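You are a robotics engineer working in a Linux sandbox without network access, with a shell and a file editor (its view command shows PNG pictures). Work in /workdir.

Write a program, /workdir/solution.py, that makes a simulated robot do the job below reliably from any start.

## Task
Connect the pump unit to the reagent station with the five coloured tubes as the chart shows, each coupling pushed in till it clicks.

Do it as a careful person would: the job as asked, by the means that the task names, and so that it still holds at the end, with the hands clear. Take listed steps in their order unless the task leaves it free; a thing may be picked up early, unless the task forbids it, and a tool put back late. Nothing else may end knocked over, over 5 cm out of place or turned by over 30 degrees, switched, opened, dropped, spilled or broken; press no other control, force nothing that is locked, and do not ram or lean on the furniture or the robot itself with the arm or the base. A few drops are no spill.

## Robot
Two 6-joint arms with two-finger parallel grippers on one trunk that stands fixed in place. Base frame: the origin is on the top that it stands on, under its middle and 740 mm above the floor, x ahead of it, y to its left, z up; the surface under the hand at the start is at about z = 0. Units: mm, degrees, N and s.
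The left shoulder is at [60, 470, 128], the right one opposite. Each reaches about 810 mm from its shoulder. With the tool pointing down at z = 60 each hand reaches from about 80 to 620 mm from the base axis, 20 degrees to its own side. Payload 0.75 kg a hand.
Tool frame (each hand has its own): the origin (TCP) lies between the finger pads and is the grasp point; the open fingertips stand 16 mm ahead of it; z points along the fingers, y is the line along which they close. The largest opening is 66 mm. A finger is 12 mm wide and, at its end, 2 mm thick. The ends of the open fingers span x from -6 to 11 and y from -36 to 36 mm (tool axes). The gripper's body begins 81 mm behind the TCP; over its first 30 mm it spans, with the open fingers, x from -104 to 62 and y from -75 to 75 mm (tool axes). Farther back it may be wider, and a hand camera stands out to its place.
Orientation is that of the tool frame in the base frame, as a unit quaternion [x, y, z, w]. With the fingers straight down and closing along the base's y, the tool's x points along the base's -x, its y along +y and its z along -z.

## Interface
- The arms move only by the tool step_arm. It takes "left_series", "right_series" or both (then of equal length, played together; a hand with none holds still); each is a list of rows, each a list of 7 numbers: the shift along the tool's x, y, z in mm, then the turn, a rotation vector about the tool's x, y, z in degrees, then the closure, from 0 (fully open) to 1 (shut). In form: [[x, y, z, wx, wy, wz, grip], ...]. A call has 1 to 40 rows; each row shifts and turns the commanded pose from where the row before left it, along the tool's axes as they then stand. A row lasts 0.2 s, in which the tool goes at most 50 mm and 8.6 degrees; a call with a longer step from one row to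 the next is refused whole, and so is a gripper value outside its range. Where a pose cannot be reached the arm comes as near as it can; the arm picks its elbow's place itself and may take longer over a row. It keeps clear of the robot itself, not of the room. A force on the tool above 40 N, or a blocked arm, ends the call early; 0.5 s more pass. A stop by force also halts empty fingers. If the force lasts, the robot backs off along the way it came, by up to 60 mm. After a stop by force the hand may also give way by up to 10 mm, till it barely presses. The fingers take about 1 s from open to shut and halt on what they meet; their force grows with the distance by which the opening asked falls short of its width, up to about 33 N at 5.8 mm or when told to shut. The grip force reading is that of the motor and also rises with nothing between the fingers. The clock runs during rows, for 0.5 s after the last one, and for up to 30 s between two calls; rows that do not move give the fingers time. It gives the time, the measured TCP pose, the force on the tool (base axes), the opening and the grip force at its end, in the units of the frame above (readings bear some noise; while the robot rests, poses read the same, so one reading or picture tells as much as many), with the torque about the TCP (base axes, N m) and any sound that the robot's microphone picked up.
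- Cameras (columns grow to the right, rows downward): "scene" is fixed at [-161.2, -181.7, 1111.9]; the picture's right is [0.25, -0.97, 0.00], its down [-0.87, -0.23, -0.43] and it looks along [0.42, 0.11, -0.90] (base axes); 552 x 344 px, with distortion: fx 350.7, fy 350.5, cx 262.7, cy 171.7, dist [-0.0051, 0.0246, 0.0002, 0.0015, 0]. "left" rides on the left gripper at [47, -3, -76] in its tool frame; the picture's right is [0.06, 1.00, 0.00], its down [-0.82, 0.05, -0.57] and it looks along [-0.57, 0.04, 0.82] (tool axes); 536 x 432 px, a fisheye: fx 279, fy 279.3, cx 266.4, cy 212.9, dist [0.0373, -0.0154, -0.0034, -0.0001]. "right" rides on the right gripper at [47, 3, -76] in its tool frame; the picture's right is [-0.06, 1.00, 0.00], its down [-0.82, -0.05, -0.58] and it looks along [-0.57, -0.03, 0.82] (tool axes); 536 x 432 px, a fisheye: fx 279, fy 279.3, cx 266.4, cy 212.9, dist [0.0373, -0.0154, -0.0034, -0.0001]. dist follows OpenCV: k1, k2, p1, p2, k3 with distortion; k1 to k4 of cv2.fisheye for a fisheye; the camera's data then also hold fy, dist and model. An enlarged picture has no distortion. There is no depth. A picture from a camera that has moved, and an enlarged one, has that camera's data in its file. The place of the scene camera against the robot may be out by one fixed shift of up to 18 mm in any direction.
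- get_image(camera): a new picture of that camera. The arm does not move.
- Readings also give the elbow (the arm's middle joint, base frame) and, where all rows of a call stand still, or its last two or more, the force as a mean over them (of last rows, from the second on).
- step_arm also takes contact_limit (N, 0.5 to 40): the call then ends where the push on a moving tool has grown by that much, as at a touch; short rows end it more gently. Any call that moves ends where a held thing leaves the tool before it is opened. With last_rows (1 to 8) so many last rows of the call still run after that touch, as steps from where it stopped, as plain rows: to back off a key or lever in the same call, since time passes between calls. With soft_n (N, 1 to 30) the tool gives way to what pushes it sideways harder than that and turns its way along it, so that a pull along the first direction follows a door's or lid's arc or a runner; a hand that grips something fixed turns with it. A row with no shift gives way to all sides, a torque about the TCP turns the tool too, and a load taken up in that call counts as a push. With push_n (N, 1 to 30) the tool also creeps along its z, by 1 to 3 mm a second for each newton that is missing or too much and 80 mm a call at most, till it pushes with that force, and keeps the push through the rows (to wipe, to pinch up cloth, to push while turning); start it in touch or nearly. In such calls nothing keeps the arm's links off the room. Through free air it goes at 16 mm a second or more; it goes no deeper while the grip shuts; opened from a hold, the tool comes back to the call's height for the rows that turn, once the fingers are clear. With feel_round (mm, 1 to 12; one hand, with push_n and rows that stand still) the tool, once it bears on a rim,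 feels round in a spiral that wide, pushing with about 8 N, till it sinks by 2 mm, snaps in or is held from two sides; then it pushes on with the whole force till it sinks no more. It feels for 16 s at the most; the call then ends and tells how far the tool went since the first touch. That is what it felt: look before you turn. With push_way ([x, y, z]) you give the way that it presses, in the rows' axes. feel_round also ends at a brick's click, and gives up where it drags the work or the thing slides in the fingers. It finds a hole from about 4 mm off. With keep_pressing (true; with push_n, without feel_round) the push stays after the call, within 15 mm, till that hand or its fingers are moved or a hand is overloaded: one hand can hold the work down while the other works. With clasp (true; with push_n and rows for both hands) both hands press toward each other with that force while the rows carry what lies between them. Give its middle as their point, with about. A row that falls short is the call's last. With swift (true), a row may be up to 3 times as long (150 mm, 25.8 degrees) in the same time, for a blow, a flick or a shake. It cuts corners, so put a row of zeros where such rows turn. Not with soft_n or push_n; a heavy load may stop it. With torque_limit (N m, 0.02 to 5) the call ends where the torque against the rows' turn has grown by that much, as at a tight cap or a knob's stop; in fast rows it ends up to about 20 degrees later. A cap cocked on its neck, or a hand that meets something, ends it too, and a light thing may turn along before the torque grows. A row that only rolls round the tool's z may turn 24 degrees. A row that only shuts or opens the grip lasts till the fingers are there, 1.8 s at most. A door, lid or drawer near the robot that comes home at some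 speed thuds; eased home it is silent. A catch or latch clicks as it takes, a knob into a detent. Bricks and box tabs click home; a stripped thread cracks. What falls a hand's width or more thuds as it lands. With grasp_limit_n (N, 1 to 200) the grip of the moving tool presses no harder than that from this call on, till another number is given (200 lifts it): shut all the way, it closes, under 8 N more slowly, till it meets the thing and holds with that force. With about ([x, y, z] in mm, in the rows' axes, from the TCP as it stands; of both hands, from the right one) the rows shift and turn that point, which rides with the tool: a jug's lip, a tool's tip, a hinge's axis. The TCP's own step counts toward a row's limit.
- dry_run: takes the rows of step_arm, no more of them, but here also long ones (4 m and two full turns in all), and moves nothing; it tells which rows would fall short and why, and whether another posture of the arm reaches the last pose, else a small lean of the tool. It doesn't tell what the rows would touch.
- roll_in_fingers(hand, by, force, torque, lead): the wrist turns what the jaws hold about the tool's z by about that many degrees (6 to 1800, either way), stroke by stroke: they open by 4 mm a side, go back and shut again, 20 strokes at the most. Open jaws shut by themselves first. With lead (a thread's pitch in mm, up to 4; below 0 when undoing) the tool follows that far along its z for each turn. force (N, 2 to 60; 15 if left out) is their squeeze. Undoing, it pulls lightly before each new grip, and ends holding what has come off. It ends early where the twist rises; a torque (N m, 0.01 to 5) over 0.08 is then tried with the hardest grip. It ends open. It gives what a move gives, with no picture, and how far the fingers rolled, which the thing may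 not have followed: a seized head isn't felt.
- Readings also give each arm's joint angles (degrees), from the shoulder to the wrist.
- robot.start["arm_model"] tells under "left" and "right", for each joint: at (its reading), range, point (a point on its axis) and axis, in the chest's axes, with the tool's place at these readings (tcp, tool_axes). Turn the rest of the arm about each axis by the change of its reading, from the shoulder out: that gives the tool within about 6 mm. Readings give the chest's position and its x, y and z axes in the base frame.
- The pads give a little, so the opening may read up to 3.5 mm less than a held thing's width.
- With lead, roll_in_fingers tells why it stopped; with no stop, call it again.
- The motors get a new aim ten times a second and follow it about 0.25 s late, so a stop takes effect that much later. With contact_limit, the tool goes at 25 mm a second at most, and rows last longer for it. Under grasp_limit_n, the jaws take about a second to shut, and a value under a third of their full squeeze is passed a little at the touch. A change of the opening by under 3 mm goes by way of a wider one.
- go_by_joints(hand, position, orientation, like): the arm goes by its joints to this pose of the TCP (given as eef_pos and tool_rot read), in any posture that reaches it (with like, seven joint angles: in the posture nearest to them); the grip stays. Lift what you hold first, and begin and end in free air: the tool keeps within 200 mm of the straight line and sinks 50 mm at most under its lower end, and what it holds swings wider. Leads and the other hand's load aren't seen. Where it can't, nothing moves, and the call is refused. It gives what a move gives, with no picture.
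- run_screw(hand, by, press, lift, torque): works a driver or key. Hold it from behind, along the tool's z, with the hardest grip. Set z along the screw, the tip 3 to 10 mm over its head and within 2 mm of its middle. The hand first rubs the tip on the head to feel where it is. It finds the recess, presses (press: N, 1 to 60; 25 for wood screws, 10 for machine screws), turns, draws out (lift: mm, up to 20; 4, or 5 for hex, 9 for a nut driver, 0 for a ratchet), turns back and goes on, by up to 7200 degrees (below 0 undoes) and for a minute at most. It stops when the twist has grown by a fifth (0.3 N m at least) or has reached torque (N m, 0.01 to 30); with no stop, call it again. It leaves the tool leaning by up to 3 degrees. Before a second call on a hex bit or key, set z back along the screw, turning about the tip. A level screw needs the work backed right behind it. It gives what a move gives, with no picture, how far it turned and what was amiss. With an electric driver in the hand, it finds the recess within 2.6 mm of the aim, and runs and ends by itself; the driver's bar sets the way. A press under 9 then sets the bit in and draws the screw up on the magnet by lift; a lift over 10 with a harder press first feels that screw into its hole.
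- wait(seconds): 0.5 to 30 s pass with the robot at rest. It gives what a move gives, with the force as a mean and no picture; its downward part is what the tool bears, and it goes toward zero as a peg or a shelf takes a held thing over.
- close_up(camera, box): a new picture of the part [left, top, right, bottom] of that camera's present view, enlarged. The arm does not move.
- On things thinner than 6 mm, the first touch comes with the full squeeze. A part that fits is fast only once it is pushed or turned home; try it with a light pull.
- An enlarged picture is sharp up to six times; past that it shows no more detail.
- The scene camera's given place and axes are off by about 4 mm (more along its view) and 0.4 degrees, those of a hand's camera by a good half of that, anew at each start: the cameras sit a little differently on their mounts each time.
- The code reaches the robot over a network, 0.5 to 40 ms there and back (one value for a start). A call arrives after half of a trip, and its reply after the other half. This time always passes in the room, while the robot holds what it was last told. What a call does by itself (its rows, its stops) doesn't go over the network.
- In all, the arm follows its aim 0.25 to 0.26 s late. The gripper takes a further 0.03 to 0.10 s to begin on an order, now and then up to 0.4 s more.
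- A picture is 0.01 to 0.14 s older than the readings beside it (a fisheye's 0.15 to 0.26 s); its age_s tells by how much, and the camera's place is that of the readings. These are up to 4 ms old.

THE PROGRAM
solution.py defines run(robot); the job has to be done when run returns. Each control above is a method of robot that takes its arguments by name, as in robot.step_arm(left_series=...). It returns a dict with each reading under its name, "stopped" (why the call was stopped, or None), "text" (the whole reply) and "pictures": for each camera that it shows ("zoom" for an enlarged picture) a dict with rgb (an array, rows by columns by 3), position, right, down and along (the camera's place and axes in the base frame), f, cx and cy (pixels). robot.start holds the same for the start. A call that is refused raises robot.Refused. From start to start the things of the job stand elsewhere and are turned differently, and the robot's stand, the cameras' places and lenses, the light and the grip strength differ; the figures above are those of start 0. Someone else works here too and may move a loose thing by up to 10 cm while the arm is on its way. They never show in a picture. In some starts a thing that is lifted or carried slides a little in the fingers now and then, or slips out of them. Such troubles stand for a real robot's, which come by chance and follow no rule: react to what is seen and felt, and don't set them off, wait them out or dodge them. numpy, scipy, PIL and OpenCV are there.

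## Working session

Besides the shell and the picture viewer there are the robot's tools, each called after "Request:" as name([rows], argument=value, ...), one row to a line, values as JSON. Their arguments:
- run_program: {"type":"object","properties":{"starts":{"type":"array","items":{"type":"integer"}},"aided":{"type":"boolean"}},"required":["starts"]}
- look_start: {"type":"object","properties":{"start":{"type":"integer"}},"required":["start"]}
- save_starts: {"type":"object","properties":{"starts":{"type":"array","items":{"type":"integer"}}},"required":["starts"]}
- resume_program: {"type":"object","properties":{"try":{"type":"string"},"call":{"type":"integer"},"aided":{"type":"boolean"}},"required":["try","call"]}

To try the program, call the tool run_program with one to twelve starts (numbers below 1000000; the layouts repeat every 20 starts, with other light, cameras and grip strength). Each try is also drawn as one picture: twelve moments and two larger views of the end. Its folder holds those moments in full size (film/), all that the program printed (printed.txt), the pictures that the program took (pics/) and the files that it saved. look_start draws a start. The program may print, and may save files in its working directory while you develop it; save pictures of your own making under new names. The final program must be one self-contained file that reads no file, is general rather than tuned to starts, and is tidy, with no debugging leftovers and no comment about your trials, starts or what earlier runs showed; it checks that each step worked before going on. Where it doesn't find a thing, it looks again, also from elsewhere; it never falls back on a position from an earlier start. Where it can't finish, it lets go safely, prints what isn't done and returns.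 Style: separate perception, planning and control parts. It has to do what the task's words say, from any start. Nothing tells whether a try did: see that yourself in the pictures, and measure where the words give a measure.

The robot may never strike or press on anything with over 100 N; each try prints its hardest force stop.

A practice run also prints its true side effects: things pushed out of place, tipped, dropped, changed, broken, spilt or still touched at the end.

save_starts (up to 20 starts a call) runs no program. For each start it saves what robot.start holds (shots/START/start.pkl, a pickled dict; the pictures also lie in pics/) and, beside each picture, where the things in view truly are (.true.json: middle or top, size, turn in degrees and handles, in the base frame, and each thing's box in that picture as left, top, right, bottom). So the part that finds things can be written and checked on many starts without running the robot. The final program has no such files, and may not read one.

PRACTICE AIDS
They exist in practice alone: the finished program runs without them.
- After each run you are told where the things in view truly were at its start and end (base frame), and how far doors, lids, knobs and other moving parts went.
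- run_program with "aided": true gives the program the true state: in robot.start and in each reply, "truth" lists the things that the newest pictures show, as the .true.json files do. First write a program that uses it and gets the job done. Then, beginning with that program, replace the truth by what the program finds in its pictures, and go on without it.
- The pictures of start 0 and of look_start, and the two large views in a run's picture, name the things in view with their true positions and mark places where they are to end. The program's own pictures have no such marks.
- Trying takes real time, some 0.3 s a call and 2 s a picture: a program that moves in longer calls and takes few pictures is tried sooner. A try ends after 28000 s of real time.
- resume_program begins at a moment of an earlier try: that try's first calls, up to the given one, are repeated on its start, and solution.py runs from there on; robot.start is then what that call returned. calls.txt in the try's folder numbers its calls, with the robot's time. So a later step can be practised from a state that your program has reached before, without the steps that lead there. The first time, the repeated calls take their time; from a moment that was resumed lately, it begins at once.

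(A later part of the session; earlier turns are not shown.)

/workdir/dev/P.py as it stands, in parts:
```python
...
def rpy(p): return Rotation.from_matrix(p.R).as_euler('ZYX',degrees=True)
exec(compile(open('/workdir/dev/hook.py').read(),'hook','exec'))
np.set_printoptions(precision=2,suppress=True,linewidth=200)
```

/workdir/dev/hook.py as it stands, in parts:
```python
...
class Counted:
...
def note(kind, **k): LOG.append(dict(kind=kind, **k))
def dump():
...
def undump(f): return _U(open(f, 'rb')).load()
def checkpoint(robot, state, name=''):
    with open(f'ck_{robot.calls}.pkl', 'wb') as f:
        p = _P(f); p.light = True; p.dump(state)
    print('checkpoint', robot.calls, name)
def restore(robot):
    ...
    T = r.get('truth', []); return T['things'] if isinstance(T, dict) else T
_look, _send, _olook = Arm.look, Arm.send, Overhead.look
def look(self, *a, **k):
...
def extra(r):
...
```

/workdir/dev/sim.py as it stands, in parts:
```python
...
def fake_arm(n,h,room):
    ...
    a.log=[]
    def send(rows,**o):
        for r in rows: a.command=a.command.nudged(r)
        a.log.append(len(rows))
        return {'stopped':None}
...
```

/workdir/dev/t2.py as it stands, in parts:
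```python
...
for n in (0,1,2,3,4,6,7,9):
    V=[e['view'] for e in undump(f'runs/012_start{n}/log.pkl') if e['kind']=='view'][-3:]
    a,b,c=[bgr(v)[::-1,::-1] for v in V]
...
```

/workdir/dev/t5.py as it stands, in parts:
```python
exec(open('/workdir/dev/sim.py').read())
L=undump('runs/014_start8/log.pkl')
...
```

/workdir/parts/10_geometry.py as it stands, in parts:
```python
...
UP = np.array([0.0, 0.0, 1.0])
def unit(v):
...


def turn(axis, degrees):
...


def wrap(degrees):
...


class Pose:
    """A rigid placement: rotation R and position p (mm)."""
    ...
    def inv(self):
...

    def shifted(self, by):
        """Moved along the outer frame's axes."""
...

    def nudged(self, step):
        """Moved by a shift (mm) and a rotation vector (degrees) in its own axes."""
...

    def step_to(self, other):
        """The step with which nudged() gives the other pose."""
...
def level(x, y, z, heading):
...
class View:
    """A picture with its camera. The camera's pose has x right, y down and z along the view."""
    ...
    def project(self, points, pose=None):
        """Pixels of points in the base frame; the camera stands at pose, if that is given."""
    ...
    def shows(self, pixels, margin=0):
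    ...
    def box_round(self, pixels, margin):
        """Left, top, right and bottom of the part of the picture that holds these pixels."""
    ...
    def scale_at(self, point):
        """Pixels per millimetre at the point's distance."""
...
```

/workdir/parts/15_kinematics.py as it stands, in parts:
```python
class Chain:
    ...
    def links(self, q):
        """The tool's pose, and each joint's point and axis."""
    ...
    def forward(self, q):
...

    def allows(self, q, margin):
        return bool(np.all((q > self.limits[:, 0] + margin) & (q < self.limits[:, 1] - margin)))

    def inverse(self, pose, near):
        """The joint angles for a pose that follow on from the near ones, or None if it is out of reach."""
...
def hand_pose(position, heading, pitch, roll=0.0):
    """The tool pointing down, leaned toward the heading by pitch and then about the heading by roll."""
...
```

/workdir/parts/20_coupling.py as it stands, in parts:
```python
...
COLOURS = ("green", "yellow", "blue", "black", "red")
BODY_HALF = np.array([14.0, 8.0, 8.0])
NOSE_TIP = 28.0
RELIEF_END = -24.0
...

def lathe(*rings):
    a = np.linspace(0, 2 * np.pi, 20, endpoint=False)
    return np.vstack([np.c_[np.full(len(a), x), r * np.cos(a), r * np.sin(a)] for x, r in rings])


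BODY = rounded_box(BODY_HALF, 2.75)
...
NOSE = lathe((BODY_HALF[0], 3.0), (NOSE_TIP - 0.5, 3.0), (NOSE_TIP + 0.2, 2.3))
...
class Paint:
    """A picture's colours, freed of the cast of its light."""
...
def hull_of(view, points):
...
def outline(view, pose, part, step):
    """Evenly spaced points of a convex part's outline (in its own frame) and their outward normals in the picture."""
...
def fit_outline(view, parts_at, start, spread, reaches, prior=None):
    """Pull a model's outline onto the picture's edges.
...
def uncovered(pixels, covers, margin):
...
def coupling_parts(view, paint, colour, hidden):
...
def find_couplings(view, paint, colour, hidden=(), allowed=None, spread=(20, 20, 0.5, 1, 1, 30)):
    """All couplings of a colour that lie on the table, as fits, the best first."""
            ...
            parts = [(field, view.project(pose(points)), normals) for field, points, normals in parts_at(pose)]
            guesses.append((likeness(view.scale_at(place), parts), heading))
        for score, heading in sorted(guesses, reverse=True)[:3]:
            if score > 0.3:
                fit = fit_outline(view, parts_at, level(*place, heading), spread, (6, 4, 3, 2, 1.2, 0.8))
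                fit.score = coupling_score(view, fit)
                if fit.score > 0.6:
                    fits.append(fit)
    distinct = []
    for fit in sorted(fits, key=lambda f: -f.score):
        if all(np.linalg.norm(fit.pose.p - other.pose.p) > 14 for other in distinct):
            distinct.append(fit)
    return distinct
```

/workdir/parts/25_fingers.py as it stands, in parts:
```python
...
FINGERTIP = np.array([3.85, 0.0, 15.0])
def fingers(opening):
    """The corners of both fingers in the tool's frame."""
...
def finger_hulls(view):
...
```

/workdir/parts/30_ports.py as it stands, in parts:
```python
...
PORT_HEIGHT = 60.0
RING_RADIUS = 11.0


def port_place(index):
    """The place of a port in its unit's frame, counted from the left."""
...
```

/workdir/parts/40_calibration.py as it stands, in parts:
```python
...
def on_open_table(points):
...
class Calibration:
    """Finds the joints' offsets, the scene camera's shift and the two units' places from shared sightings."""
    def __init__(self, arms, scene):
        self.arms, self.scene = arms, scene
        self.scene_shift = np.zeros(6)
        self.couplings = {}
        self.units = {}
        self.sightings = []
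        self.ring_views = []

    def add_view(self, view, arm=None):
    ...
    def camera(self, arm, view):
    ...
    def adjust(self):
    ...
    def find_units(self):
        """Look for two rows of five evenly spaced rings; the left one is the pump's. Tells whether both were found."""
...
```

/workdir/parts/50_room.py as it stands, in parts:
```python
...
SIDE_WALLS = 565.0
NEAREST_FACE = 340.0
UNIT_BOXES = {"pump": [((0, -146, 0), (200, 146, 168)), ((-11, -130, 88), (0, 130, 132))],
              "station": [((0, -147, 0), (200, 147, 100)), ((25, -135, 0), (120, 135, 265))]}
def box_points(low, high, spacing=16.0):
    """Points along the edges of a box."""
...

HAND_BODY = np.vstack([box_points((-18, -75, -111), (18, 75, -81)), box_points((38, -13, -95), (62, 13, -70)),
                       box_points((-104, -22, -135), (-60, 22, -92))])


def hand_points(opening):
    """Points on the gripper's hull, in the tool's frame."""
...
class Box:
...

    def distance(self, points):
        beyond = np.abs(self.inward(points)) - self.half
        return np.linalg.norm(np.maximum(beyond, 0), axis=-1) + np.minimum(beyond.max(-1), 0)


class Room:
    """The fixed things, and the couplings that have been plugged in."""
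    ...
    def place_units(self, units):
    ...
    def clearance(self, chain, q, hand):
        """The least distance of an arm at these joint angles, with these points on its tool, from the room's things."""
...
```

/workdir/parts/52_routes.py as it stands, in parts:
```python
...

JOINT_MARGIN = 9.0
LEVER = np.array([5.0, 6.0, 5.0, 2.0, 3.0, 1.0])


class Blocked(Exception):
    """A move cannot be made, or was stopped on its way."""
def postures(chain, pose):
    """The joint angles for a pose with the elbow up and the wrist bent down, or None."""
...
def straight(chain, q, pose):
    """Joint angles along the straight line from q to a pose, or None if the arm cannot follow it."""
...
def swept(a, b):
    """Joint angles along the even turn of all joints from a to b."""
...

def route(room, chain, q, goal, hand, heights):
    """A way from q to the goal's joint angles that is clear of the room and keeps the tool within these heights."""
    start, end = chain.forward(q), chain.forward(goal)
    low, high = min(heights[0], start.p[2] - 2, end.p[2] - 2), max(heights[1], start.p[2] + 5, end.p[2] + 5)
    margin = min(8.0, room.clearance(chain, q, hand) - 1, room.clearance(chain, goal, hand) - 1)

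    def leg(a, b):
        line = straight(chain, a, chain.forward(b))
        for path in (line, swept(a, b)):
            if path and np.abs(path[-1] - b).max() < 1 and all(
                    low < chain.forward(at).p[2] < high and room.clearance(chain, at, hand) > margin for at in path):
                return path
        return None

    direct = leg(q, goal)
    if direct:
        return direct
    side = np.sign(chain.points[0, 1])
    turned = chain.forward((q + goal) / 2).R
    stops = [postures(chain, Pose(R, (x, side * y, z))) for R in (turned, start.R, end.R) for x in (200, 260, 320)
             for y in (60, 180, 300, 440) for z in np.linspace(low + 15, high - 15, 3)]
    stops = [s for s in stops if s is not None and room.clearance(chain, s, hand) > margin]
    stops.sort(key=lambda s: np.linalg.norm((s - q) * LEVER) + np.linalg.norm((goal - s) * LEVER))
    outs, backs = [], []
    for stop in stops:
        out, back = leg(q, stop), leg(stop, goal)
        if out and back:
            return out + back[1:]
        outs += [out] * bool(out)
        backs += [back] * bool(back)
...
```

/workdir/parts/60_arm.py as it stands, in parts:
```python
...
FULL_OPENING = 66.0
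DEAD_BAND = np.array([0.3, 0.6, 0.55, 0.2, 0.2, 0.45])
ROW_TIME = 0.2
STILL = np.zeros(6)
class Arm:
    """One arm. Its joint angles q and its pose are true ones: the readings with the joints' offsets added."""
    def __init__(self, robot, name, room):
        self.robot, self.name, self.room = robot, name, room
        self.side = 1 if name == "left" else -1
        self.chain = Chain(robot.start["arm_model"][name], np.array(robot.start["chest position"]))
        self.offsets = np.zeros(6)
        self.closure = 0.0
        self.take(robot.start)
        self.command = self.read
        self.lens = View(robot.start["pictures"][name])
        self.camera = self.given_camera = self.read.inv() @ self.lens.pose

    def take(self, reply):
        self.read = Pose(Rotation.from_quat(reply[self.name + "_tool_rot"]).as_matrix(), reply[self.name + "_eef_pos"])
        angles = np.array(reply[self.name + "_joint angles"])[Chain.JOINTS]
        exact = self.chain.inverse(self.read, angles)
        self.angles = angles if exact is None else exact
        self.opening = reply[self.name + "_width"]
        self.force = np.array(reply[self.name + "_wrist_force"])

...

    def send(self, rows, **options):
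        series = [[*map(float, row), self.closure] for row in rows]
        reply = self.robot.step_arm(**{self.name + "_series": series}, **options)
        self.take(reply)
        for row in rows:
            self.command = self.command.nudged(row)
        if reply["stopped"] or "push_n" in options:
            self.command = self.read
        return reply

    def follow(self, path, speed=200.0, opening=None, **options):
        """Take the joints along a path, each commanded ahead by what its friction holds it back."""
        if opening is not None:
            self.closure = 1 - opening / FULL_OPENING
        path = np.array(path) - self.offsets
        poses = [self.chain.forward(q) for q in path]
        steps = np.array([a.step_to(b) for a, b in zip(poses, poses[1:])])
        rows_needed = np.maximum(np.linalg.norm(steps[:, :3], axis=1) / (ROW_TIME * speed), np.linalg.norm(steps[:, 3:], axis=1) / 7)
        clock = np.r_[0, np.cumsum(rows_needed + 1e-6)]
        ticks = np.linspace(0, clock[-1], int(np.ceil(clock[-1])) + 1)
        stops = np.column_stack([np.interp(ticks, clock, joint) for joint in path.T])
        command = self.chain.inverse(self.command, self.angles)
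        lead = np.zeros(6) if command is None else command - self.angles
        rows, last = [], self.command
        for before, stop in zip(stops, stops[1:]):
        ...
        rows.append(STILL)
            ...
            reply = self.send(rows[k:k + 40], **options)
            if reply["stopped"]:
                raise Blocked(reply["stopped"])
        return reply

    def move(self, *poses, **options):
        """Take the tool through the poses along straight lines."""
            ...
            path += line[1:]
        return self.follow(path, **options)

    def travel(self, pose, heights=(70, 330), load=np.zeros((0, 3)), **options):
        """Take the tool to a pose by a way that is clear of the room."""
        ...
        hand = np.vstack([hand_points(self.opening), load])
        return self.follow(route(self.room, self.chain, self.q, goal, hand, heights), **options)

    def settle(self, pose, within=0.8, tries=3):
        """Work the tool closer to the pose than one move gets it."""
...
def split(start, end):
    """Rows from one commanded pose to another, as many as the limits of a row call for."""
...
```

```bash
cd /workdir; python3 - <<'EOF'
s=open('parts/15_kinematics.py').read()
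s=s.replace('''    def allows(self''','''    def slopes(self, q, point):
        """How a point that rides on the tool moves with each joint (mm a radian, a row for each joint)."""
        _, points, axes = self.links(q)
        return np.cross(axes, point - points)

    def allows(self''')
open('parts/15_kinematics.py','w').write(s)

s=open('parts/20_coupling.py').read()
s=s.replace("def lathe(*rings):\n    a = np.linspace(0, 2 * np.pi, 20, endpoint=False)","def lathe(*rings, corners=20):\n    a = np.linspace(0, 2 * np.pi, corners, endpoint=False)")
s+='''

def refit_coupling(view, colour, guesses, spread):
    """The first good fit of a coupling from one of the guessed poses, in a picture from a hand; or None."""
    parts_at = coupling_parts(view, Paint(view.rgb), colour, finger_hulls(view))
    best = None
    for guess in guesses:
        fit = fit_outline(view, parts_at, guess, spread, (6, 4, 3, 2, 1.2, 0.8, 0.6), guesses[0])
        if fit.count[0] >= 25 and fit.support[0] > (best.support[0] if best else 0.65):
            best = fit
            if fit.support[0] > 0.93:
                break
    return best and best.pose
'''
open('parts/20_coupling.py','w').write(s)

s=open('parts/30_ports.py').read()
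s=s.replace("RING_RADIUS = 11.0\n","RING = lathe((0, 11.0), corners=60)\n")
s+='''

def refit_port(view, guess, hidden, spread, reaches):
    """A port's pose from the edge of its ring, or None if too little of that shows."""
    dark = -1.5 * np.log(Paint(view.rgb).value + 5)

    def parts_at(pose):
        scale = view.scale_at(pose.p)
        points, normals = outline(view, pose, RING, 0.6 * scale)
        free = uncovered(view.project(pose(points)), hidden, 1.5 * scale)
        return [(dark, points[free], normals[free])]

    fit = fit_outline(view, parts_at, guess, (*spread, 0.01, 0.01, 0.01), reaches)
    return fit.pose if fit.count[0] >= 18 and fit.support[0] > 0.6 else None
'''
open('parts/30_ports.py','w').write(s)

s=open('parts/50_room.py').read()
s=s.replace("NEAREST_FACE = 340.0","NEAREST_FACE = 290.0")
s=s.replace('''UNIT_BOXES = {"pump": [((0, -146, 0), (200, 146, 168)), ((-11, -130, 88), (0, 130, 132))],''','''UNIT_BOXES = {"pump": [((0, -146, 0), (200, 146, 168)), ((-11, -130, 88), (0, 130, 132)), ((140, -190, 0), (220, 190, 480))],''')
s=s.replace('''HAND_BODY = np.vstack([box_points((-18, -75, -111), (18, 75, -81)), box_points((38, -13, -95), (62, 13, -70)),
                       box_points((-104, -22, -135), (-60, 22, -92))])
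''','''HAND_BODY = np.vstack([box_points((-20, -75, -106), (20, 75, -80)), box_points((42, -11, -97), (62, 11, -74)),
                       Pose(turn("y", 28), (-86, 0, -118))(box_points((-22, -22, -15), (22, 22, 15)))])
''')
s=s.replace('''    def distance(self, points):
        """How far each''','''    def add_plug(self, port):
        self.boxes.append(Box(port, (RELIEF_END - BODY_HALF[0], -9, -9), (0, 9, 9)))

    def hides(self, points, eye):
        """Which of the points have a box between them and the eye."""
        sight = points + np.linspace(0, 0.45, 60)[:, None, None] * (eye - points)
        return np.min([box.distance(sight) for box in self.boxes], axis=(0, 1)) < 0

    def distance(self, points):
        """How far each''')
open('parts/50_room.py','w').write(s)

s=open('parts/52_routes.py').read()
s=s.replace("def route(room, chain, q, goal, hand, heights):\n    \"\"\"A way from q to the goal's joint angles that is clear of the room and keeps the tool within these heights.\"\"\"",
"def route(room, chain, q, goal, hand, heights, anchor=None):\n    \"\"\"A way from q to the goal's joint angles that is clear of the room and keeps the tool within these heights.\n\n    With an anchor, where the other end of a carried tube is fixed, it also leaves that tube slack.\"\"\"")
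s=s.replace('''    def leg(a, b):
        line = straight(chain, a, chain.forward(b))
        for path in (line, swept(a, b)):
            if path and np.abs(path[-1] - b).max() < 1 and all(
                    low < chain.forward(at).p[2] < high and room.clearance(chain, at, hand) > margin for at in path):
                return path
        return None
''','''    leash = np.inf if anchor is None else max(LEASH, *(np.linalg.norm(pose.p - anchor) + 5 for pose in (start, end)))

    def free(at):
        place = chain.forward(at).p
        slack = anchor is None or np.linalg.norm(place - anchor) < leash
        return slack and low < place[2] < high and room.clearance(chain, at, hand) > margin

    def leg(a, b):
        for path in (straight(chain, a, chain.forward(b)), swept(a, b)):
            if path and np.abs(path[-1] - b).max() < 1 and all(map(free, path)):
                return path
        return None
''').replace("    leash = np.inf if anchor is None else max(","    leash = anchor is not None and max(").replace("- 1)\n\n    leash","- 1)\n    leash")
s=s.replace("for x in (200, 260, 320)\n","for x in (170, 230, 290, 360)\n").replace("if s is not None and room.clearance(chain, s, hand) > margin]","if s is not None and free(s)]")
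s=s.replace("JOINT_MARGIN = 9.0\n","JOINT_MARGIN = 9.0\nLEASH = 490.0\n")
open('parts/52_routes.py','w').write(s)

s=open('parts/60_arm.py').read()
s=s.replace("DEAD_BAND = np.array([0.3, 0.6, 0.55, 0.2, 0.2, 0.45])\n","""DEAD_BAND = np.array([0.22, 0.5, 0.42, 0.1, 0.03, 0.25])
USUAL_SAG = np.array([0.0, -0.65, -0.45, -0.1, 0.05, 0.0])
STIFFNESS = np.array([2400.0, 4000.0, 4500.0, 1100.0, 1800.0, 600.0])
""")
s=s.replace("        self.closure = 0.0\n","        self.sag = USUAL_SAG\n        self.closure = 0.0\n")
s=s.replace('''        exact = self.chain.inverse(self.read, angles)
        self.angles = angles if exact is None else exact
''','''        rounded = self.chain.forward(angles).p
        self.angles = angles + np.degrees(np.linalg.pinv(self.chain.slopes(angles, rounded).T) @ (self.read.p - rounded))
''')
s=s.replace('''    def send(self''','''    def synchronise(self):
        """Make the commanded pose a known one."""
        self.command = self.read
        quaternion = Rotation.from_matrix(self.read.R).as_quat()
        self.take(self.robot.go_by_joints(hand=self.name, position=self.read.p.tolist(), orientation=quaternion.tolist()))

    def send(self''')
s=s.replace('''        if reply["stopped"] or "push_n" in options:
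            self.command = self.read
        return reply
''','''        if reply["stopped"]:
            self.command = self.read
            raise Blocked(reply["stopped"])
        return reply
''')
a=s.index("    def follow"); b=s.index("    def move")
s=s[:a]+'''    def follow(self, path, speed=200.0, opening=None):
        """Take the joints along a path, each commanded ahead by what its friction and load hold it back."""
        if opening is not None:
            self.closure = 1 - opening / FULL_OPENING
        path = np.array(path) - self.offsets
        poses = [self.chain.forward(q) for q in path]
        steps = np.array([a.step_to(b) for a, b in zip(poses, poses[1:])])
        shifts, turns = np.linalg.norm(steps.reshape(-1, 2, 3), axis=2).T
        clock = np.r_[0, np.cumsum(np.maximum(shifts / (ROW_TIME * speed), turns / 7) + 1e-6)]
        ticks = np.linspace(0, clock[-1], int(np.ceil(clock[-1])) + 1)
        stops = np.column_stack([np.interp(ticks, clock, joint) for joint in path.T])
        commands, lead = [self.command], self.lead()
        for before, stop in zip(stops, stops[1:]):
            resting = np.clip(lead, -0.7 * DEAD_BAND, 0.7 * DEAD_BAND)
            lead = np.where(np.abs(stop - before) > 0.08, np.sign(stop - before) * DEAD_BAND, resting)
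            commands.append(self.chain.forward(stop + lead + self.sag))
        rows = [row for a, b in zip(commands, commands[1:]) for row in split(a, b)] + [STILL]
        for k in range(0, len(rows), 40):
            self.send(rows[k:k + 40])
        self.sag = np.clip(self.sag + 0.5 * (path[-1] - self.angles), USUAL_SAG - 0.7, USUAL_SAG + 0.7)

    def lead(self):
        commanded = self.chain.inverse(self.command, self.angles)
        return np.zeros(6) if commanded is None else commanded - self.angles - self.sag

    def press(self, q, point, force):
        """Command the joints as far beyond q as makes the soft arm exert this force (N) at a point of the tool."""
        beyond = self.chain.slopes(q, point) @ force / STIFFNESS
        return self.send(split(self.command, self.chain.forward(q - self.offsets + self.sag + beyond)) + [STILL])

'''+s[b:]
s=s.replace("return self.follow(path, **options)","self.follow(path, **options)")
s=s.replace("def travel(self, pose, heights=(70, 330), load=np.zeros((0, 3)), **options):","def travel(self, pose, heights=(85, 330), load=np.zeros((0, 3)), anchor=None, **options):")
s=s.replace("return self.follow(route(self.room, self.chain, self.q, goal, hand, heights), **options)","self.follow(route(self.room, self.chain, self.q, goal, hand, heights, anchor), **options)")
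s=s.replace("def send(self, rows, **options):","def send(self, rows):").replace('series}, **options)','series})')
open('parts/60_arm.py','w').write(s)
EOF
cat > parts/54_grasps.py <<'EOF'
# ---------------------------------------------------------------- planning: grasps

HOVER = 55.0
BEST_PITCH = 38
LEAST_PLUG_PITCH = 30
SHIFT_COST = 25.0
COUPLING_LOW, COUPLING_HIGH = (RELIEF_END, -8, -8), (NOSE_TIP, 8, 8)


def upright(coupling):
    """The coupling's pose without any roll about its axis, and with its slope kept within bounds."""
    slope = np.clip(np.degrees(np.arcsin(coupling.R[2, 0])), -15, 15)
    return Pose(turn("z", coupling.heading) @ turn("y", -slope), coupling.p)


class Grasp:
    """A way to hold a coupling by the sides of its body.

    The fingers lean toward the nose by pitch and round the coupling's axis by roll; a flipped hand has its camera
    over the nose. Only a hand that leans well toward the nose fits in front of a port."""

    def __init__(self, pitch, roll, flipped, opening):
        self.pitch, self.roll, self.flipped, self.opening = pitch, roll, flipped, opening
        self.can_plug = pitch >= LEAST_PLUG_PITCH and not flipped
        self.hand = hand_points(opening)
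        self.way_out = turn("x", roll) @ UP
        R = hand_pose((0, 0, 0), 0, pitch, roll).R @ turn("z", 180 * flipped)
        grip = Pose(R, np.array([-1, 0, -0.5]) - R @ FINGERTIP)
        self.rise = max(0.0, 1 - BODY_HALF[2] - grip(self.hand)[:, 2].min())
        self.grip = grip.shifted(UP * self.rise)
        self.cost = (0.2 * abs(roll) + 0.1 * abs(pitch - BEST_PITCH) + 2 * flipped + 0.1 * (34 - opening) + self.rise
                     + SHIFT_COST * (not self.can_plug))

    def at(self, coupling, height=0.0):
        return upright(coupling) @ self.grip.shifted(self.way_out * height)

    def unrolled(self):
        return Grasp(self.pitch, 0, self.flipped, self.opening)


GRASPS = [Grasp(*ways) for ways in itertools.product((38, 30, 46, 15, 0, -15), (0, 10, -10, 20, -20, 30, -30, 38, -38),
                                                     (False, True), (34, 24))]
GRASPS = sorted((grasp for grasp in GRASPS if grasp.rise < 3), key=lambda grasp: grasp.cost)


def approach(arm, grasp, coupling, margin):
    """The joint angles at the grasp, if the arm can come down to it with this clearance; else None."""
    if arm.room.distance(grasp.at(coupling)(grasp.hand)).min() < margin:
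        return None
    q = postures(arm.chain, grasp.at(coupling))
    way = q is not None and straight(arm.chain, q, grasp.at(coupling, HOVER))
    return q if way and all(arm.room.clearance(arm.chain, at, grasp.hand) >= margin for at in way) else None


def turns_short_way(arm, q, grasp, coupling, port):
    """Whether the wrist can turn a coupling to its port without winding the tube round the hand."""
    there = postures(arm.chain, grasp.unrolled().at(port @ Pose(None, (-50, 0, 0))))
    if there is None:
        return False
    turned = arm.side * ((there[5] - q[5]) - (there[0] - q[0]))
    return abs(turned - wrap(port.heading - coupling.heading)) < 150


def crowding(points, others, margin):
    """How far the points reach into this margin round the other couplings."""
    return sum(max(0.0, margin - Box(other, COUPLING_LOW, COUPLING_HIGH).distance(points).min()) for other in others)


def choose_grasp(arm, coupling, port, others):
    """The best grasp of a coupling, whether it can be plugged in from that grasp, and the cost of the choice."""
    best = (None, False, np.inf)
    for grasp in GRASPS:
        if grasp.cost >= best[2]:
            break
        q = approach(arm, grasp, coupling, 1.0)
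        if q is not None:
            direct = grasp.can_plug and turns_short_way(arm, q, grasp, coupling, port)
            tight = max(0.0, 7 - arm.room.clearance(arm.chain, q, grasp.hand))
            cost = (grasp.cost + SHIFT_COST * (grasp.can_plug and not direct) + 2 * tight
                    + 3 * crowding(grasp.at(coupling)(grasp.hand), others, 4.0))
            if cost < best[2]:
                best = (grasp, direct, cost)
    return best


def choose_spot(arm, grasp, coupling, port, others, anchor):
    """A place near by to which this grasp can take a coupling, and where it can be grasped for plugging in."""
    steps = np.arange(-180, 181, 20)
    moves = sorted(itertools.product(steps, steps, (0, -20, 20, -45, 45)), key=lambda m: np.hypot(*m[:2]) + abs(m[2]))
    easy, holding = GRASPS[0], arm.q
    for dx, dy, swing in moves:
        spot = level(coupling.p[0] + dx, coupling.p[1] + dy, BODY_HALF[2], coupling.heading + swing)
        if (anchor is not None and np.linalg.norm(spot.p - anchor) > LEASH) or arm.room.distance(spot.p) < 80:
            continue
        if crowding(spot(box_points((-45, -18, 0), (35, 18, 1), 9)), others, 8.0):
            continue
        q, down = approach(arm, easy, spot, 15.0), approach(arm, grasp, spot, 8.0)
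        if q is not None and down is not None and abs(down[5] - holding[5]) < 120:
            if abs(q[5]) < 155 and turns_short_way(arm, q, easy, spot, port):
                return spot
    raise Blocked("no free place to put the coupling down")
EOF
cat > parts/70_survey.py <<'EOF'
# ---------------------------------------------------------------- skills: getting to know the place

PARK = (300.0, 470.0, 320.0)
LOOKOUTS = [((230, 150, 190), 0, 48), ((225, 50, 120), 20, 35), ((200, 150, 130), 70, 25), ((180, 290, 90), 90, 35)]
MORE_LOOKOUTS = [((230, 80, 170), 0, 48), ((225, 230, 130), 15, 48), ((220, 120, 130), -20, 40)]
UNIT_OF = {"left": "pump", "right": "station"}


def own_side(arm, position, heading, pitch):
    return hand_pose(np.multiply(position, (1, arm.side, 1)), arm.side * heading, pitch)


def park(arm):
    arm.travel(own_side(arm, PARK, 0, 0), speed=240.0, opening=FULL_OPENING)


def face_view(arm, unit_pose):
    """An enlarged picture of a unit's row of ports and of the labels under it."""
    arm.travel(unit_pose @ hand_pose((-80, 0, 100), 0, 36), opening=FULL_OPENING)
    return arm.look(unit_pose([(0, y, z) for y in (-140, 140) for z in (-58, 20)]), 8)


class Overhead:
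    """The fixed scene camera."""

    def __init__(self, robot):
        self.robot = robot
        self.lens = View(robot.start["pictures"]["scene"])
        self.given = self.pose = self.lens.pose

    def look(self, low, high):
        """An enlarged picture of a rectangle of the table."""
        corners = self.lens.project([(x, y, 0) for x in (low[0], high[0]) for y in (low[1], high[1])], self.pose)
        view = View(self.robot.close_up(camera="scene", box=self.lens.box_round(corners, 0))["pictures"]["zoom"])
        view.in_lens = self.given.inv() @ view.pose
        view.pose = self.pose @ view.in_lens
        return view

    def tiles(self):
        return [self.look((x, y), (x + 310, y + 380)) for x in (-40, 210) for y in (-510, -190, 130)]


def look_round(arm, lookouts, calibration):
    """Take pictures from the lookouts; the fingers in them show how the camera sits on the hand."""
    views = []
    for lookout in lookouts:
        arm.travel(own_side(arm, *lookout))
        views.append(arm.look())
    park(arm)
    shifts = [shift for shift in map(fingertip_shift, views) if shift is not None]
    if shifts:
        arm.camera = arm.camera.shifted(-np.median(shifts, axis=0))
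    for view in views:
        view.pose = view.tool @ arm.camera @ view.in_lens
        calibration.add_view(view, arm)


def survey(arms, overhead, room):
    """Look at the table from above and with both hands, and work out where everything truly stands."""
    calibration = Calibration(arms, overhead.given)
    for arm in arms:
        arm.synchronise()
        park(arm)
    for view in overhead.tiles():
        calibration.add_view(view)
    for lookouts in (LOOKOUTS, MORE_LOOKOUTS):
        for arm in arms:
            look_round(arm, lookouts, calibration)
        if calibration.solve():
            break
    else:
        raise Blocked("the two units' ports were not found")
    room.place_units(calibration.units)
    calibration.faces = {}
    for arm in arms:
        name = UNIT_OF[arm.name]
        calibration.faces[name] = face_view(arm, calibration.units[name])
        calibration.add_view(calibration.faces[name], arm)
        park(arm)
    calibration.solve()
    room.place_units(calibration.units)
    overhead.pose = overhead.given.nudged(calibration.scene_shift)
    return calibration
EOF
cat >> parts/40_calibration.py <<'EOF'

    def solve(self):
        """Fit everything to the sightings so far. Tells whether both units were found."""
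        self.adjust()
        found = self.find_units()
        self.adjust()
        return found
EOF
cat > parts/80_handling.py <<'EOF'
# ---------------------------------------------------------------- skills: handling a coupling

HELD_WIDTHS = (12.0, 17.0)
CARRY_HEIGHTS = (70, 125)
SEATED = 14.0
FIRST_GAP, LAST_GAP = 30.0, 5.0
PUSHES = (8.0, 16.0, 24.0, 31.0, 37.0)
TEST_PULL = 10.0
NOSE_POINT = np.array([NOSE_TIP, 0.0, 0.0])
COUPLING_POINTS = box_points(COUPLING_LOW, COUPLING_HIGH)


class Lost(Exception):
    """A coupling is not where it was expected, or not in the hand as it should be."""


def spot_coupling(arm, colour, guess):
    """Where the hand's camera sees a loose coupling: at the guessed pose, or else anywhere in its view."""
    spread = (12, 12, 6, 6, 6, 20)
    seen = refit_coupling(arm.look(guess.p, 110), colour, [guess], spread)
    if seen is not None:
        return seen
    near = [pose for pose in loose_in_view(arm, colour) if np.linalg.norm(pose.p - guess.p) < 160]
    if not near:
        raise Lost(f"no {colour} coupling is to be seen there")
    return min(near, key=lambda pose: np.linalg.norm(pose.p - guess.p))


def in_plain_view(room, view):
    return lambda places: on_open_table(places) & ~room.hides(places, view.pose.p)


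def loose_in_view(arm, colour):
    view = arm.look()
    fits = find_couplings(view, Paint(view.rgb), colour, finger_hulls(view), in_plain_view(arm.room, view), (20, 20, 5, 4, 4, 30))
    return [fit.pose for fit in fits if fit.pose.p[2] < 25]


def differs(a, b, shift, degrees):
    return np.linalg.norm(a.p - b.p) > shift or abs(wrap(a.heading - b.heading)) > degrees


def pick_up(arm, colour, coupling, port, others):
    """Grasp and lift a coupling. Gives the grasp, whether it is fit for plugging in, and where the coupling lay."""
    for _ in range(4):
        grasp, direct, _ = choose_grasp(arm, coupling, port, others)
        if grasp is None:
            raise Blocked(f"no way to grasp the {colour} coupling")
        arm.travel(grasp.at(coupling, HOVER), opening=grasp.opening)
        planned, coupling = coupling, spot_coupling(arm, colour, coupling)
        if not differs(planned, coupling, 15, 12) and approach(arm, grasp, coupling, 0.0) is not None:
            break
    else:
        raise Lost(f"the {colour} coupling does not keep its place")
    arm.move(grasp.at(coupling, 18), speed=90.0)
    planned, coupling = coupling, spot_coupling(arm, colour, coupling)
    if differs(planned, coupling, 8, 10):
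        raise Lost(f"the {colour} coupling has moved")
    arm.settle(grasp.at(coupling, 18), 2.0)
    arm.move(grasp.at(coupling), speed=50.0)
    arm.settle(grasp.at(coupling), 1.3, 2)
    arm.grip(0)
    if arm.opening < HELD_WIDTHS[0]:
        raise Lost(f"the fingers missed the {colour} coupling")
    arm.move(grasp.at(coupling, HOVER), speed=100.0)
    if arm.opening < HELD_WIDTHS[0]:
        raise Lost(f"the {colour} coupling slipped out")
    return grasp, direct and arm.opening < HELD_WIDTHS[1], coupling


def put_down(arm, grasp, spot, anchor):
    arm.travel(grasp.at(spot, HOVER), CARRY_HEIGHTS, grasp.grip.inv()(COUPLING_POINTS), anchor, speed=130.0)
    arm.move(grasp.at(spot, 3), speed=70.0)
    arm.grip(30)
    arm.move(grasp.at(spot, HOVER), speed=120.0)


def tool_for(port, held, gap):
    """The tool's pose that puts a held coupling's nose on a port's axis, this far before the face."""
    axis = held.R[:, 0]
    across = unit(np.array([0, 1, 0]) - axis * axis[1])
    squared = Pose(np.column_stack([axis, across, np.cross(axis, across)]), held.p)
    return port @ Pose(None, (-NOSE_TIP - gap, 0, 0)) @ squared.inv()


def see_held(view, colour, held):
    """The pose of the held coupling in the tool's frame, allowing for its having slid or tipped in the fingers."""
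    slips = itertools.product((0, -6, 6), [0], (0, -4, 4), [0], (0, -20, 20), [0])
    guesses = [view.tool @ held.nudged(np.array(slip, float)) for slip in slips]
    seen = refit_coupling(view, colour, guesses, (5, 1.5, 4, 3, 10, 2))
    if seen is None:
        raise Lost(f"the {colour} coupling is not to be seen in the fingers")
    return view.tool.inv() @ seen


def see_port(view, port, held, spread, reaches):
    hidden = finger_hulls(view) + [hull_of(view, (view.tool @ held)(part)) for part in (BODY, NOSE)]
    return refit_port(view, port, hidden, spread, reaches)


def line_up(arm, colour, port, held):
    """Bring the nose close before the hole by sight. Gives the port's pose as seen, and the coupling's in the tool."""
    arm.settle(tool_for(port, held, FIRST_GAP), 3.0)
    view = arm.look([port.p, (arm.pose @ held).p], 70)
    held = see_held(view, colour, held)
    port = see_port(view, port, held, (2.5, 6, 6), (9, 6, 3, 1.5, 0.8))
    if port is None:
        raise Lost("the port is not to be seen")
    home = straight(arm.chain, arm.q, tool_for(port, held, -SEATED))
    if home is None or arm.room.clearance(arm.chain, home[-1], hand_points(arm.opening)) < 0:
        raise Lost(f"the {colour} coupling has tipped too far in the fingers")
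    arm.move(tool_for(port, held, 12), speed=60.0)
    view = arm.look([port.p, (arm.pose @ held).p], 70)
    held = see_held(view, colour, held)
    port = see_port(view, port, held, (0.5, 3, 3), (4, 2, 1.2, 0.8)) or port
    for gap in np.linspace(LAST_GAP + 2, LAST_GAP - 2, 5):
        arm.move(tool_for(port, held, gap), speed=30.0)
        if np.linalg.norm(nose_in(port, arm, held)[1:]) < 0.7:
            break
    return port, held


def nose_in(port, arm, held):
    """Where the nose's tip is in the port's frame; its x is the depth to which it has entered."""
    return (port.inv() @ arm.pose @ held)(NOSE_POINT)


def clicked(reply):
    return any(line.startswith("heard") and ("snap" in line or "click" in line) for line in reply["text"].splitlines())


def push_home(arm, port, held):
    """Push the lined-up coupling in with a growing force till it clicks, and try it with a light pull."""
    arm.move(tool_for(port, held, -5), speed=25.0)
    heard = False
    for force in PUSHES:
        depth = nose_in(port, arm, held)[0]
        if force > PUSHES[0] and depth < 3:
            return False
        q = arm.chain.inverse(arm.pose.shifted(port.R[:, 0] * min(5.0, SEATED - depth)), arm.q)
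        heard = clicked(arm.press(q, port.p, port.R[:, 0] * force))
        if heard:
            break
    home, depth = arm.q, nose_in(port, arm, held)[0]
    arm.press(home, port.p, -port.R[:, 0] * TEST_PULL)
    fast = nose_in(port, arm, held)[0] > depth - 2
    arm.press(home, port.p, np.zeros(3))
    return fast and (heard or depth > SEATED - 1.5)


def plug_in(arm, colour, grasp, port, anchor):
    """Carry the held coupling to its port, push it in till it clicks, and let go."""
    held = grasp.unrolled().grip.inv()
    before = tool_for(port, held, FIRST_GAP)
    arm.travel(before.shifted(UP * 20), CARRY_HEIGHTS, held(COUPLING_POINTS), anchor, speed=150.0)
    for _ in range(5):
        if arm.opening < HELD_WIDTHS[0]:
            raise Lost(f"the {colour} coupling slipped out")
        seen, held = line_up(arm, colour, port, held)
        if push_home(arm, seen, held):
            arm.grip(32)
            arm.move(arm.pose.shifted(UP * 45 - port.R[:, 0] * 30), speed=100.0)
            return
        arm.move(tool_for(seen, held, 10), tool_for(port, held, FIRST_GAP), speed=60.0)
    raise Lost(f"the {colour} coupling does not click in")
EOF
cat > parts/90_job.py <<'EOF'
# ---------------------------------------------------------------- the job

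ATTEMPTS = 6


class End:
    """One end of a tube: its port, the arm that works it, and where its coupling was last seen."""

    def __init__(self, colour, arm, port, pose):
        self.colour, self.arm, self.port, self.pose = colour, arm, port, pose
        self.other = None
        self.plugged = False
        self.failures = 0

    def __str__(self):
        return f"the {self.colour} tube's end for the {UNIT_OF[self.arm.name]}"

    @property
    def anchor(self):
        return self.other.port.p if self.other.plugged else None


class Job:
    def __init__(self, robot):
        self.room = Room()
        self.arms = [Arm(robot, name, self.room) for name in UNIT_OF]
        self.overhead = Overhead(robot)
        self.ends = []

    def prepare(self):
        calibration = survey(self.arms, self.overhead, self.room)
        self.units = calibration.units
        chart = {"green": (0, 1), "yellow": (1, 3), "blue": (2, 0), "black": (3, 4), "red": (4, 2)}
        for colour, indices in chart.items():
            pair = [End(colour, arm, self.units[UNIT_OF[arm.name]] @ Pose(None, port_place(index)),
                        calibration.couplings.get((colour, arm.side > 0))) for arm, index in zip(self.arms, indices)]
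            pair[0].other, pair[1].other = pair[1], pair[0]
            self.ends += pair

    def open_ends(self):
        return [end for end in self.ends if not end.plugged]

    def look_from_above(self):
        """Find the loose couplings anew with the scene camera; both arms are parked."""
        views = [(view, Paint(view.rgb)) for view in self.overhead.tiles()]
        for colour in COLOURS:
            ends = [end for end in self.open_ends() if end.colour == colour]
            if ends:
                fits = [fit for view, paint in views for fit in find_couplings(view, paint, colour, (), in_plain_view(self.room, view))]
                assign(ends, [fit.pose for fit in distinct(fits)])

    def next_end(self):
        """Couplings close to the units go first, since plugged-in tubes would be in the way of grasping them."""
        def urgency(end):
            if end.pose is None:
                return 1000.0 * (1 + end.failures)
            cost = choose_grasp(end.arm, end.pose, end.port, self.others(end))[2]
            return min(box.distance(end.pose.p) for box in self.room.boxes) + 500 * np.isinf(cost) + 40 * end.failures

        return min((end for end in self.open_ends() if end.failures < ATTEMPTS), key=urgency, default=None)

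    def others(self, end):
        return [other.pose for other in self.open_ends() if other is not end and other.pose is not None]

    def connect(self, end):
        """Plug one end in; if it lies so that it cannot be grasped for that, first move it to a better place."""
        arm, others = end.arm, self.others(end)
        if end.pose is None:
            raise Lost("it was not found")
        for _ in range(3):
            grasp, direct, end.pose = pick_up(arm, end.colour, end.pose, end.port, others)
            if direct:
                plug_in(arm, end.colour, grasp, end.port, end.anchor)
                end.plugged = True
                self.room.add_plug(end.port)
                return
            end.pose = choose_spot(arm, grasp.unrolled(), end.pose, end.port, others, end.anchor)
            put_down(arm, grasp.unrolled(), end.pose, end.anchor)
        raise Lost("no good hold on it was found")

    def withdraw(self, arm):
        """Let go of whatever the hand holds and take it up from the table."""
        arm.grip(32)
        arm.move(arm.pose.nudged(np.array([0, 0, -30.0, 0, 0, 0])).shifted(UP * 25), speed=100.0)

    def step(self):
        end = self.next_end()
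        if end is None:
            return False
        try:
            self.connect(end)
        except (Lost, Blocked) as trouble:
            print(f"{end}: {trouble}")
            end.failures += 1
            self.withdraw(end.arm)
        park(end.arm)
        self.look_from_above()
        return True


def assign(ends, poses):
    """Give the open ends of one tube the poses found for its couplings, the surest of which come first."""
    if len(ends) == 1 or len(poses) > 1:
        for end, pose in zip(ends, sorted(poses[:len(ends)], key=lambda pose: -pose.p[1])):
            end.pose = pose
    elif poses:
        ends[int(poses[0].p[1] < 0)].pose = poses[0]
EOF
python3 - <<'EOF'
s=open('/workdir/parts/20_coupling.py').read()
s=s.replace('''    distinct = []
    for fit in sorted(fits, key=lambda f: -f.score):
        if all(np.linalg.norm(fit.pose.p - other.pose.p) > 14 for other in distinct):
            distinct.append(fit)
    return distinct
''','''    return distinct(fits)


def distinct(fits):
    """The fits without repeats, the best first."""
    kept = []
    for fit in sorted(fits, key=lambda f: -f.score):
        if all(np.linalg.norm(fit.pose.p - other.pose.p) > 20 for other in kept):
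            kept.append(fit)
    return kept
''')
open('/workdir/parts/20_coupling.py','w').write(s)
s=open('/workdir/dev/hook.py').read()
a=s.index("def send(self"); b=s.index("Arm.look, Arm.send")
s=s[:a]+'''def send(self, rows):
    try: return _send(self, rows)
    finally:
        r = self.robot.last
        note('send', arm=self.name, rows=len(rows), command=self.command, pose=self.pose, read=self.read, angles=self.angles, t=r['t'],
         text=extra(r), stopped=r['stopped'], force=self.force, opening=self.opening, closure=self.closure, call=self.robot.calls, sag=self.sag)
_rc, _rp, _cg, _ph, _cs = refit_coupling, refit_port, choose_grasp, push_home, choose_spot
def refit_coupling(*a):
    p = _rc(*a); note('fit' if p else 'nofit', pose=p, args=a[1:]); return p
def refit_port(*a):
    p = _rp(*a); note('ring' if p else 'noring', pose=p, args=a[1:]); return p
def push_home(arm, port, held):
    note('push', port=port, held=held); ok = _ph(arm, port, held); note('pushed', ok=ok); return ok
_pu = pick_up
def pick_up(arm, colour, coupling, port, others):
    note('pick', arm=arm.name, colour=colour, pose=coupling, call=arm.robot.calls)
    g, d, c = _pu(arm, colour, coupling, port, others); note('picked', grasp=(g.pitch, g.roll, g.flipped, g.opening), direct=d, pose=c, width=arm.opening); return g, d, c
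'''+s[b:]
open('/workdir/dev/hook.py','w').write(s)
EOF
cat > dev/main.py <<'EOF'
def run(robot):
    robot = Counted(robot)
    try:
        if 'STATE' in globals(): job = restore(robot)
        else:
            job = Job(robot); job.prepare(); note('job', units=job.units, offsets=[a.offsets for a in job.arms], camera=[a.camera for a in job.arms], ends=[(e.colour, e.arm.name, e.port, e.pose) for e in job.ends])
        for k in range(globals().get('STEPS', 99)):
            checkpoint(robot, job, quiet=True)
            if not job.step(): break
        print('open:', [str(e) for e in job.open_ends()])
    finally:
        dump()
EOF
sed -i "s/def checkpoint(robot, state, name=''):/def checkpoint(robot, state, name='', quiet=False):/; s/    print('checkpoint', robot.calls, name)/    if not quiet: print('checkpoint', robot.calls, name)/" dev/hook.py
cat > dev/t6.py <<'EOF'
exec(open('/workdir/dev/sim.py').read())
chart = {"green": (0, 1), "yellow": (1, 3), "blue": (2, 0), "black": (3, 4), "red": (4, 2)}
for n in (0,1,2,3,4,6,7,8,9,10,11):
    C=[e for e in undump(f'runs/012_start{n}/log.pkl') if e['kind']=='cal'][0]
    room=Room(); room.place_units(C['units']); arms=[fake_arm(n,h,room) for h in UNIT_OF]
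    out=[]
    for (col,left),c in C['couplings'].items():
        arm=arms[0 if left else 1]; port=C['units'][UNIT_OF[arm.name]]@Pose(None,port_place(chart[col][0 if left else 1]))
        others=[p for p in C['couplings'].values() if p is not c]
        t=time.time(); g,d,cost=choose_grasp(arm,c,port,others)
        msg=''
        try:
            arm.opening=66; park(arm)
            if g:
                arm.travel(g.at(c,HOVER)); arm.opening=15
                if d:
                    held=g.unrolled().grip.inv(); arm.travel(tool_for(port,held,FIRST_GAP).shifted(UP*20),CARRY_HEIGHTS,held(COUPLING_POINTS))
                    arm.move(tool_for(port,held,-14)); k=room.clearance(arm.chain,arm.q,hand_points(32))
                    if k<5: msg+=' plugclr %.0f'%k
                    arm.move(arm.pose.shifted(UP*45-port.R[:,0]*30))
                else:
                    s=choose_spot(arm,g.unrolled(),c,port,others,None); msg+=f' -> {s.p[:2].round()} {s.heading:.0f}'; put_down(arm,g.unrolled(),s,None)
        except Blocked as e: msg+=' BLOCKED '+str(e); arm.angles=postures(arm.chain,own_side(arm,PARK,0,0))
        if msg or cost>0.01: print(n,col,c.p[:2].round(),round(c.heading),g and (g.pitch,g.roll,g.flipped,g.opening),d,'%.0f'%cost,msg,'%.1fs'%(time.time()-t))
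room=Room()
for lk in LOOKOUTS+MORE_LOOKOUTS:
    q=postures(arms[0].chain,own_side(arms[0],*lk)); print(lk,None if q is None else round(room.clearance(arms[0].chain,q,hand_points(66))))
EOF
sed -i 's/def send(rows,\*\*o):/def send(rows):/' dev/sim.py
python3 dev/t6.py
```

```text
0 yellow [  98. -224.] -89 (38, -10, False, 34) True 2  0.5s
0 blue [ 269. -322.] -76 (0, 0, False, 34) False 29  -> [ 229. -322.] -76 0.4s
0 red [ 267. -213.] -89 (0, 10, False, 24) False 32  -> [ 207. -213.] -69 0.2s
0 green [ 296. -123.] -78 None False inf  0.0s
0 blue [171. 239.] 113 (38, 0, True, 34) False 27  -> [211. 239.] 68 1.3s
0 green [172. 440.] 101 (46, 10, False, 24) True 11  0.1s
0 yellow [ 87. 353.] 92 (38, 10, False, 34) True 2  0.1s
0 black [268. 357.] 81 (38, -30, True, 24) False 37  -> [228. 357.] 61 0.4s
0 red [295. 362.] 87 (-15, -10, False, 24) False 63  -> [215. 362.] 67 0.4s
0 black [ 151. -205.] -98 (38, -10, False, 34) True 2  0.1s
1 yellow [ 175. -170.] -92 (38, -10, False, 34) True 2  0.1s
1 red [ 366. -221.] -99 (38, 10, False, 34) True 2  0.1s
1 blue [409. 362.] 82 (30, -20, False, 24) True 7  0.1s
1 red [460. 346.] 81 (-15, 0, False, 34) False 30  -> [380. 406.] 81 0.2s
2 green [ 122. -250.] -86 (38, -10, False, 34) True 2  0.5s
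2 yellow [  77. -234.] -87 (30, -10, False, 34) True 3  0.8s
2 red [ 236. -390.] -93 (30, 10, False, 34) True 8  0.5s
2 green [ 81. 324.] 95 (30, 10, False, 34) True 3  0.1s
2 yellow [ 40. 341.] 96 (30, 20, False, 24) True 14  0.4s
2 black [159. 240.] 92 (38, 10, False, 34) True 2  0.4s
2 red [264. 185.] 88 (15, -30, True, 24) False 38  -> [204. 185.] 68 0.2s
3 red [ 390. -343.] -96 (30, 10, False, 34) True 3  0.1s
3 blue [364. 377.] 95 (30, 0, False, 34) True 1  0.1s
3 red [446. 222.] 90 (0, -38, True, 24) False 48  -> [346. 222.] 90 0.1s
3 blue [ 438. -186.] -73 (30, 20, False, 34) True 10  0.1s
4 green [  80. -245.] -92 (38, -20, False, 24) True 6  0.5s
4 yellow [ 146. -256.] -87 (38, -10, False, 24) True 3  0.5s
4 blue [ 189. -223.] -92 (30, 0, False, 34) True 1  0.5s
4 red [308. 208.] 91 (30, -30, True, 24) False 37  -> [268. 188.] 71 0.1s
4 green [125. 324.] 87 (38, 10, False, 34) True 2  0.1s
4 yellow [ 33. 304.] 101 (38, 20, False, 24) True 6  0.4s
4 red [ 326. -366.] -88 (15, 20, False, 24) False 32  -> [ 266. -446.] -88 0.2s
6 green [ 149. -181.] -107 (38, -20, False, 24) True 6  0.1s
6 yellow [ 121. -307.] -88 (38, -10, False, 34) True 2  0.1s
6 black [ 201. -260.] -99 (38, -10, False, 34) True 2  0.3s
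6 yellow [ 93. 269.] 94 (30, 10, False, 34) True 3  0.1s
6 blue [ 333. -192.] -88 (0, 20, False, 24) False 34  -> [ 273. -172.] -68 0.1s
6 blue [305. 383.] 95 (30, 0, False, 34) True 1  0.8s
6 black [165. 312.] 94 (38, 10, False, 34) True 2  0.1s
6 red [335. 310.] 83 (-15, -20, False, 24) False 35  -> [255. 290.] 83 0.1s
7 green [ 161. -269.] -89 (38, -10, False, 34) True 2  0.5s
7 yellow [  51. -265.] -95 (38, -20, False, 24) True 6  0.6s
7 green [162. 309.] 90 (30, 0, False, 34) True 1  plugclr 5 0.1s
7 yellow [101. 311.] 86 (38, 10, False, 34) True 2  0.1s
7 black [ 316. -349.] -83 (0, 10, False, 34) False 31  -> [ 256. -349.] -83 0.1s
7 red [ 346. -271.] -79 (30, 30, True, 24) False 48  -> [ 266. -351.] -79 0.1s
7 red [325. 301.] 82 (0, 0, False, 34) False 29  -> [265. 301.] 82 0.1s
7 black [346. 223.] 89 (0, -38, False, 24) False 47  BLOCKED the left arm does not reach [303. 227.  65.] 0.1s
8 yellow [  55. -206.] -100 (38, -20, False, 24) True 6  0.6s
8 green [177. 226.] 89 (30, 0, False, 24) True 2  0.1s
8 blue [244. 240.] 90 (38, 0, False, 24) True 1  0.1s
8 black [210. 239.] 89 (30, 0, False, 24) True 5  0.2s
8 red [ 318. -384.] -91 (0, 0, False, 34) False 29  -> [ 258. -424.] -91 0.2s
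8 red [332. 192.] 87 (0, -38, False, 24) False 40  BLOCKED no free place to put the coupling down 3.5s
9 green [ 224. -425.] -89 (38, 0, False, 34) True 0  0.5s
9 yellow [  27. -298.] -96 (38, -20, False, 24) True 6  1.0s
9 blue [ 187. -217.] -116 (38, 0, True, 34) False 27  -> [ 207. -217.] -71 1.2s
9 black [ 141. -223.] -87 (38, -10, False, 34) True 2  1.5s
9 red [ 261. -219.] -76 (15, 10, False, 34) False 30  -> [ 221. -159.] -56 0.5s
9 green [226. 149.] 88 (38, -10, True, 34) False 29  -> [206. 149.] 68 0.5s
9 yellow [110. 270.] 84 (38, 10, False, 34) True 2  0.1s
9 black [  9. 336.] 103 (38, 20, False, 24) True 6  BLOCKED the left arm does not reach [ 33. 334.  74.] 0.5s
9 blue [293. 343.] 84 (30, -10, False, 34) True 3  plugclr 5 1.6s
9 red [154. 346.] 101 (38, 10, False, 34) True 2  0.1s
10 green [ 232. -195.] -102 (38, -10, False, 34) True 2  0.1s
10 black [ 361. -239.] -90 (15, 10, False, 34) False 30  -> [ 301. -259.] -90 0.1s
10 red [ 340. -321.] -92 (38, 10, False, 34) True 2  0.1s
10 yellow [177. 200.] 100 (38, 10, False, 34) True 2  0.1s
10 black [360. 337.] 91 (0, 0, False, 34) False 29  -> [300. 297.] 91 0.6s
10 red [374. 252.] 81 (15, -30, True, 24) False 38  -> [314. 252.] 81 0.1s
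11 yellow [  66. -233.] -97 (38, -20, False, 24) True 6  0.2s
11 green [151. 182.] 98 (38, 10, False, 34) True 2  0.1s
11 yellow [132. 336.] 84 (38, 10, False, 34) True 2  0.1s
11 blue [ 324. -367.] -82 (15, 0, False, 34) False 27  -> [ 284. -367.] -62 0.2s
11 red [ 326. -285.] -87 (15, 20, False, 24) False 32  -> [ 266. -285.] -87 0.1s
11 red [291. 288.] 93 (0, -20, False, 34) False 33  -> [251. 288.] 73 0.5s
((230, 150, 190), 0, 48) 48
((225, 50, 120), 20, 35) 32
((200, 150, 130), 70, 25) 25
((180, 290, 90), 90, 35) 35
((230, 80, 170), 0, 48) 28
((225, 230, 130), 15, 48) 45
((220, 120, 130), -20, 40) 48
```

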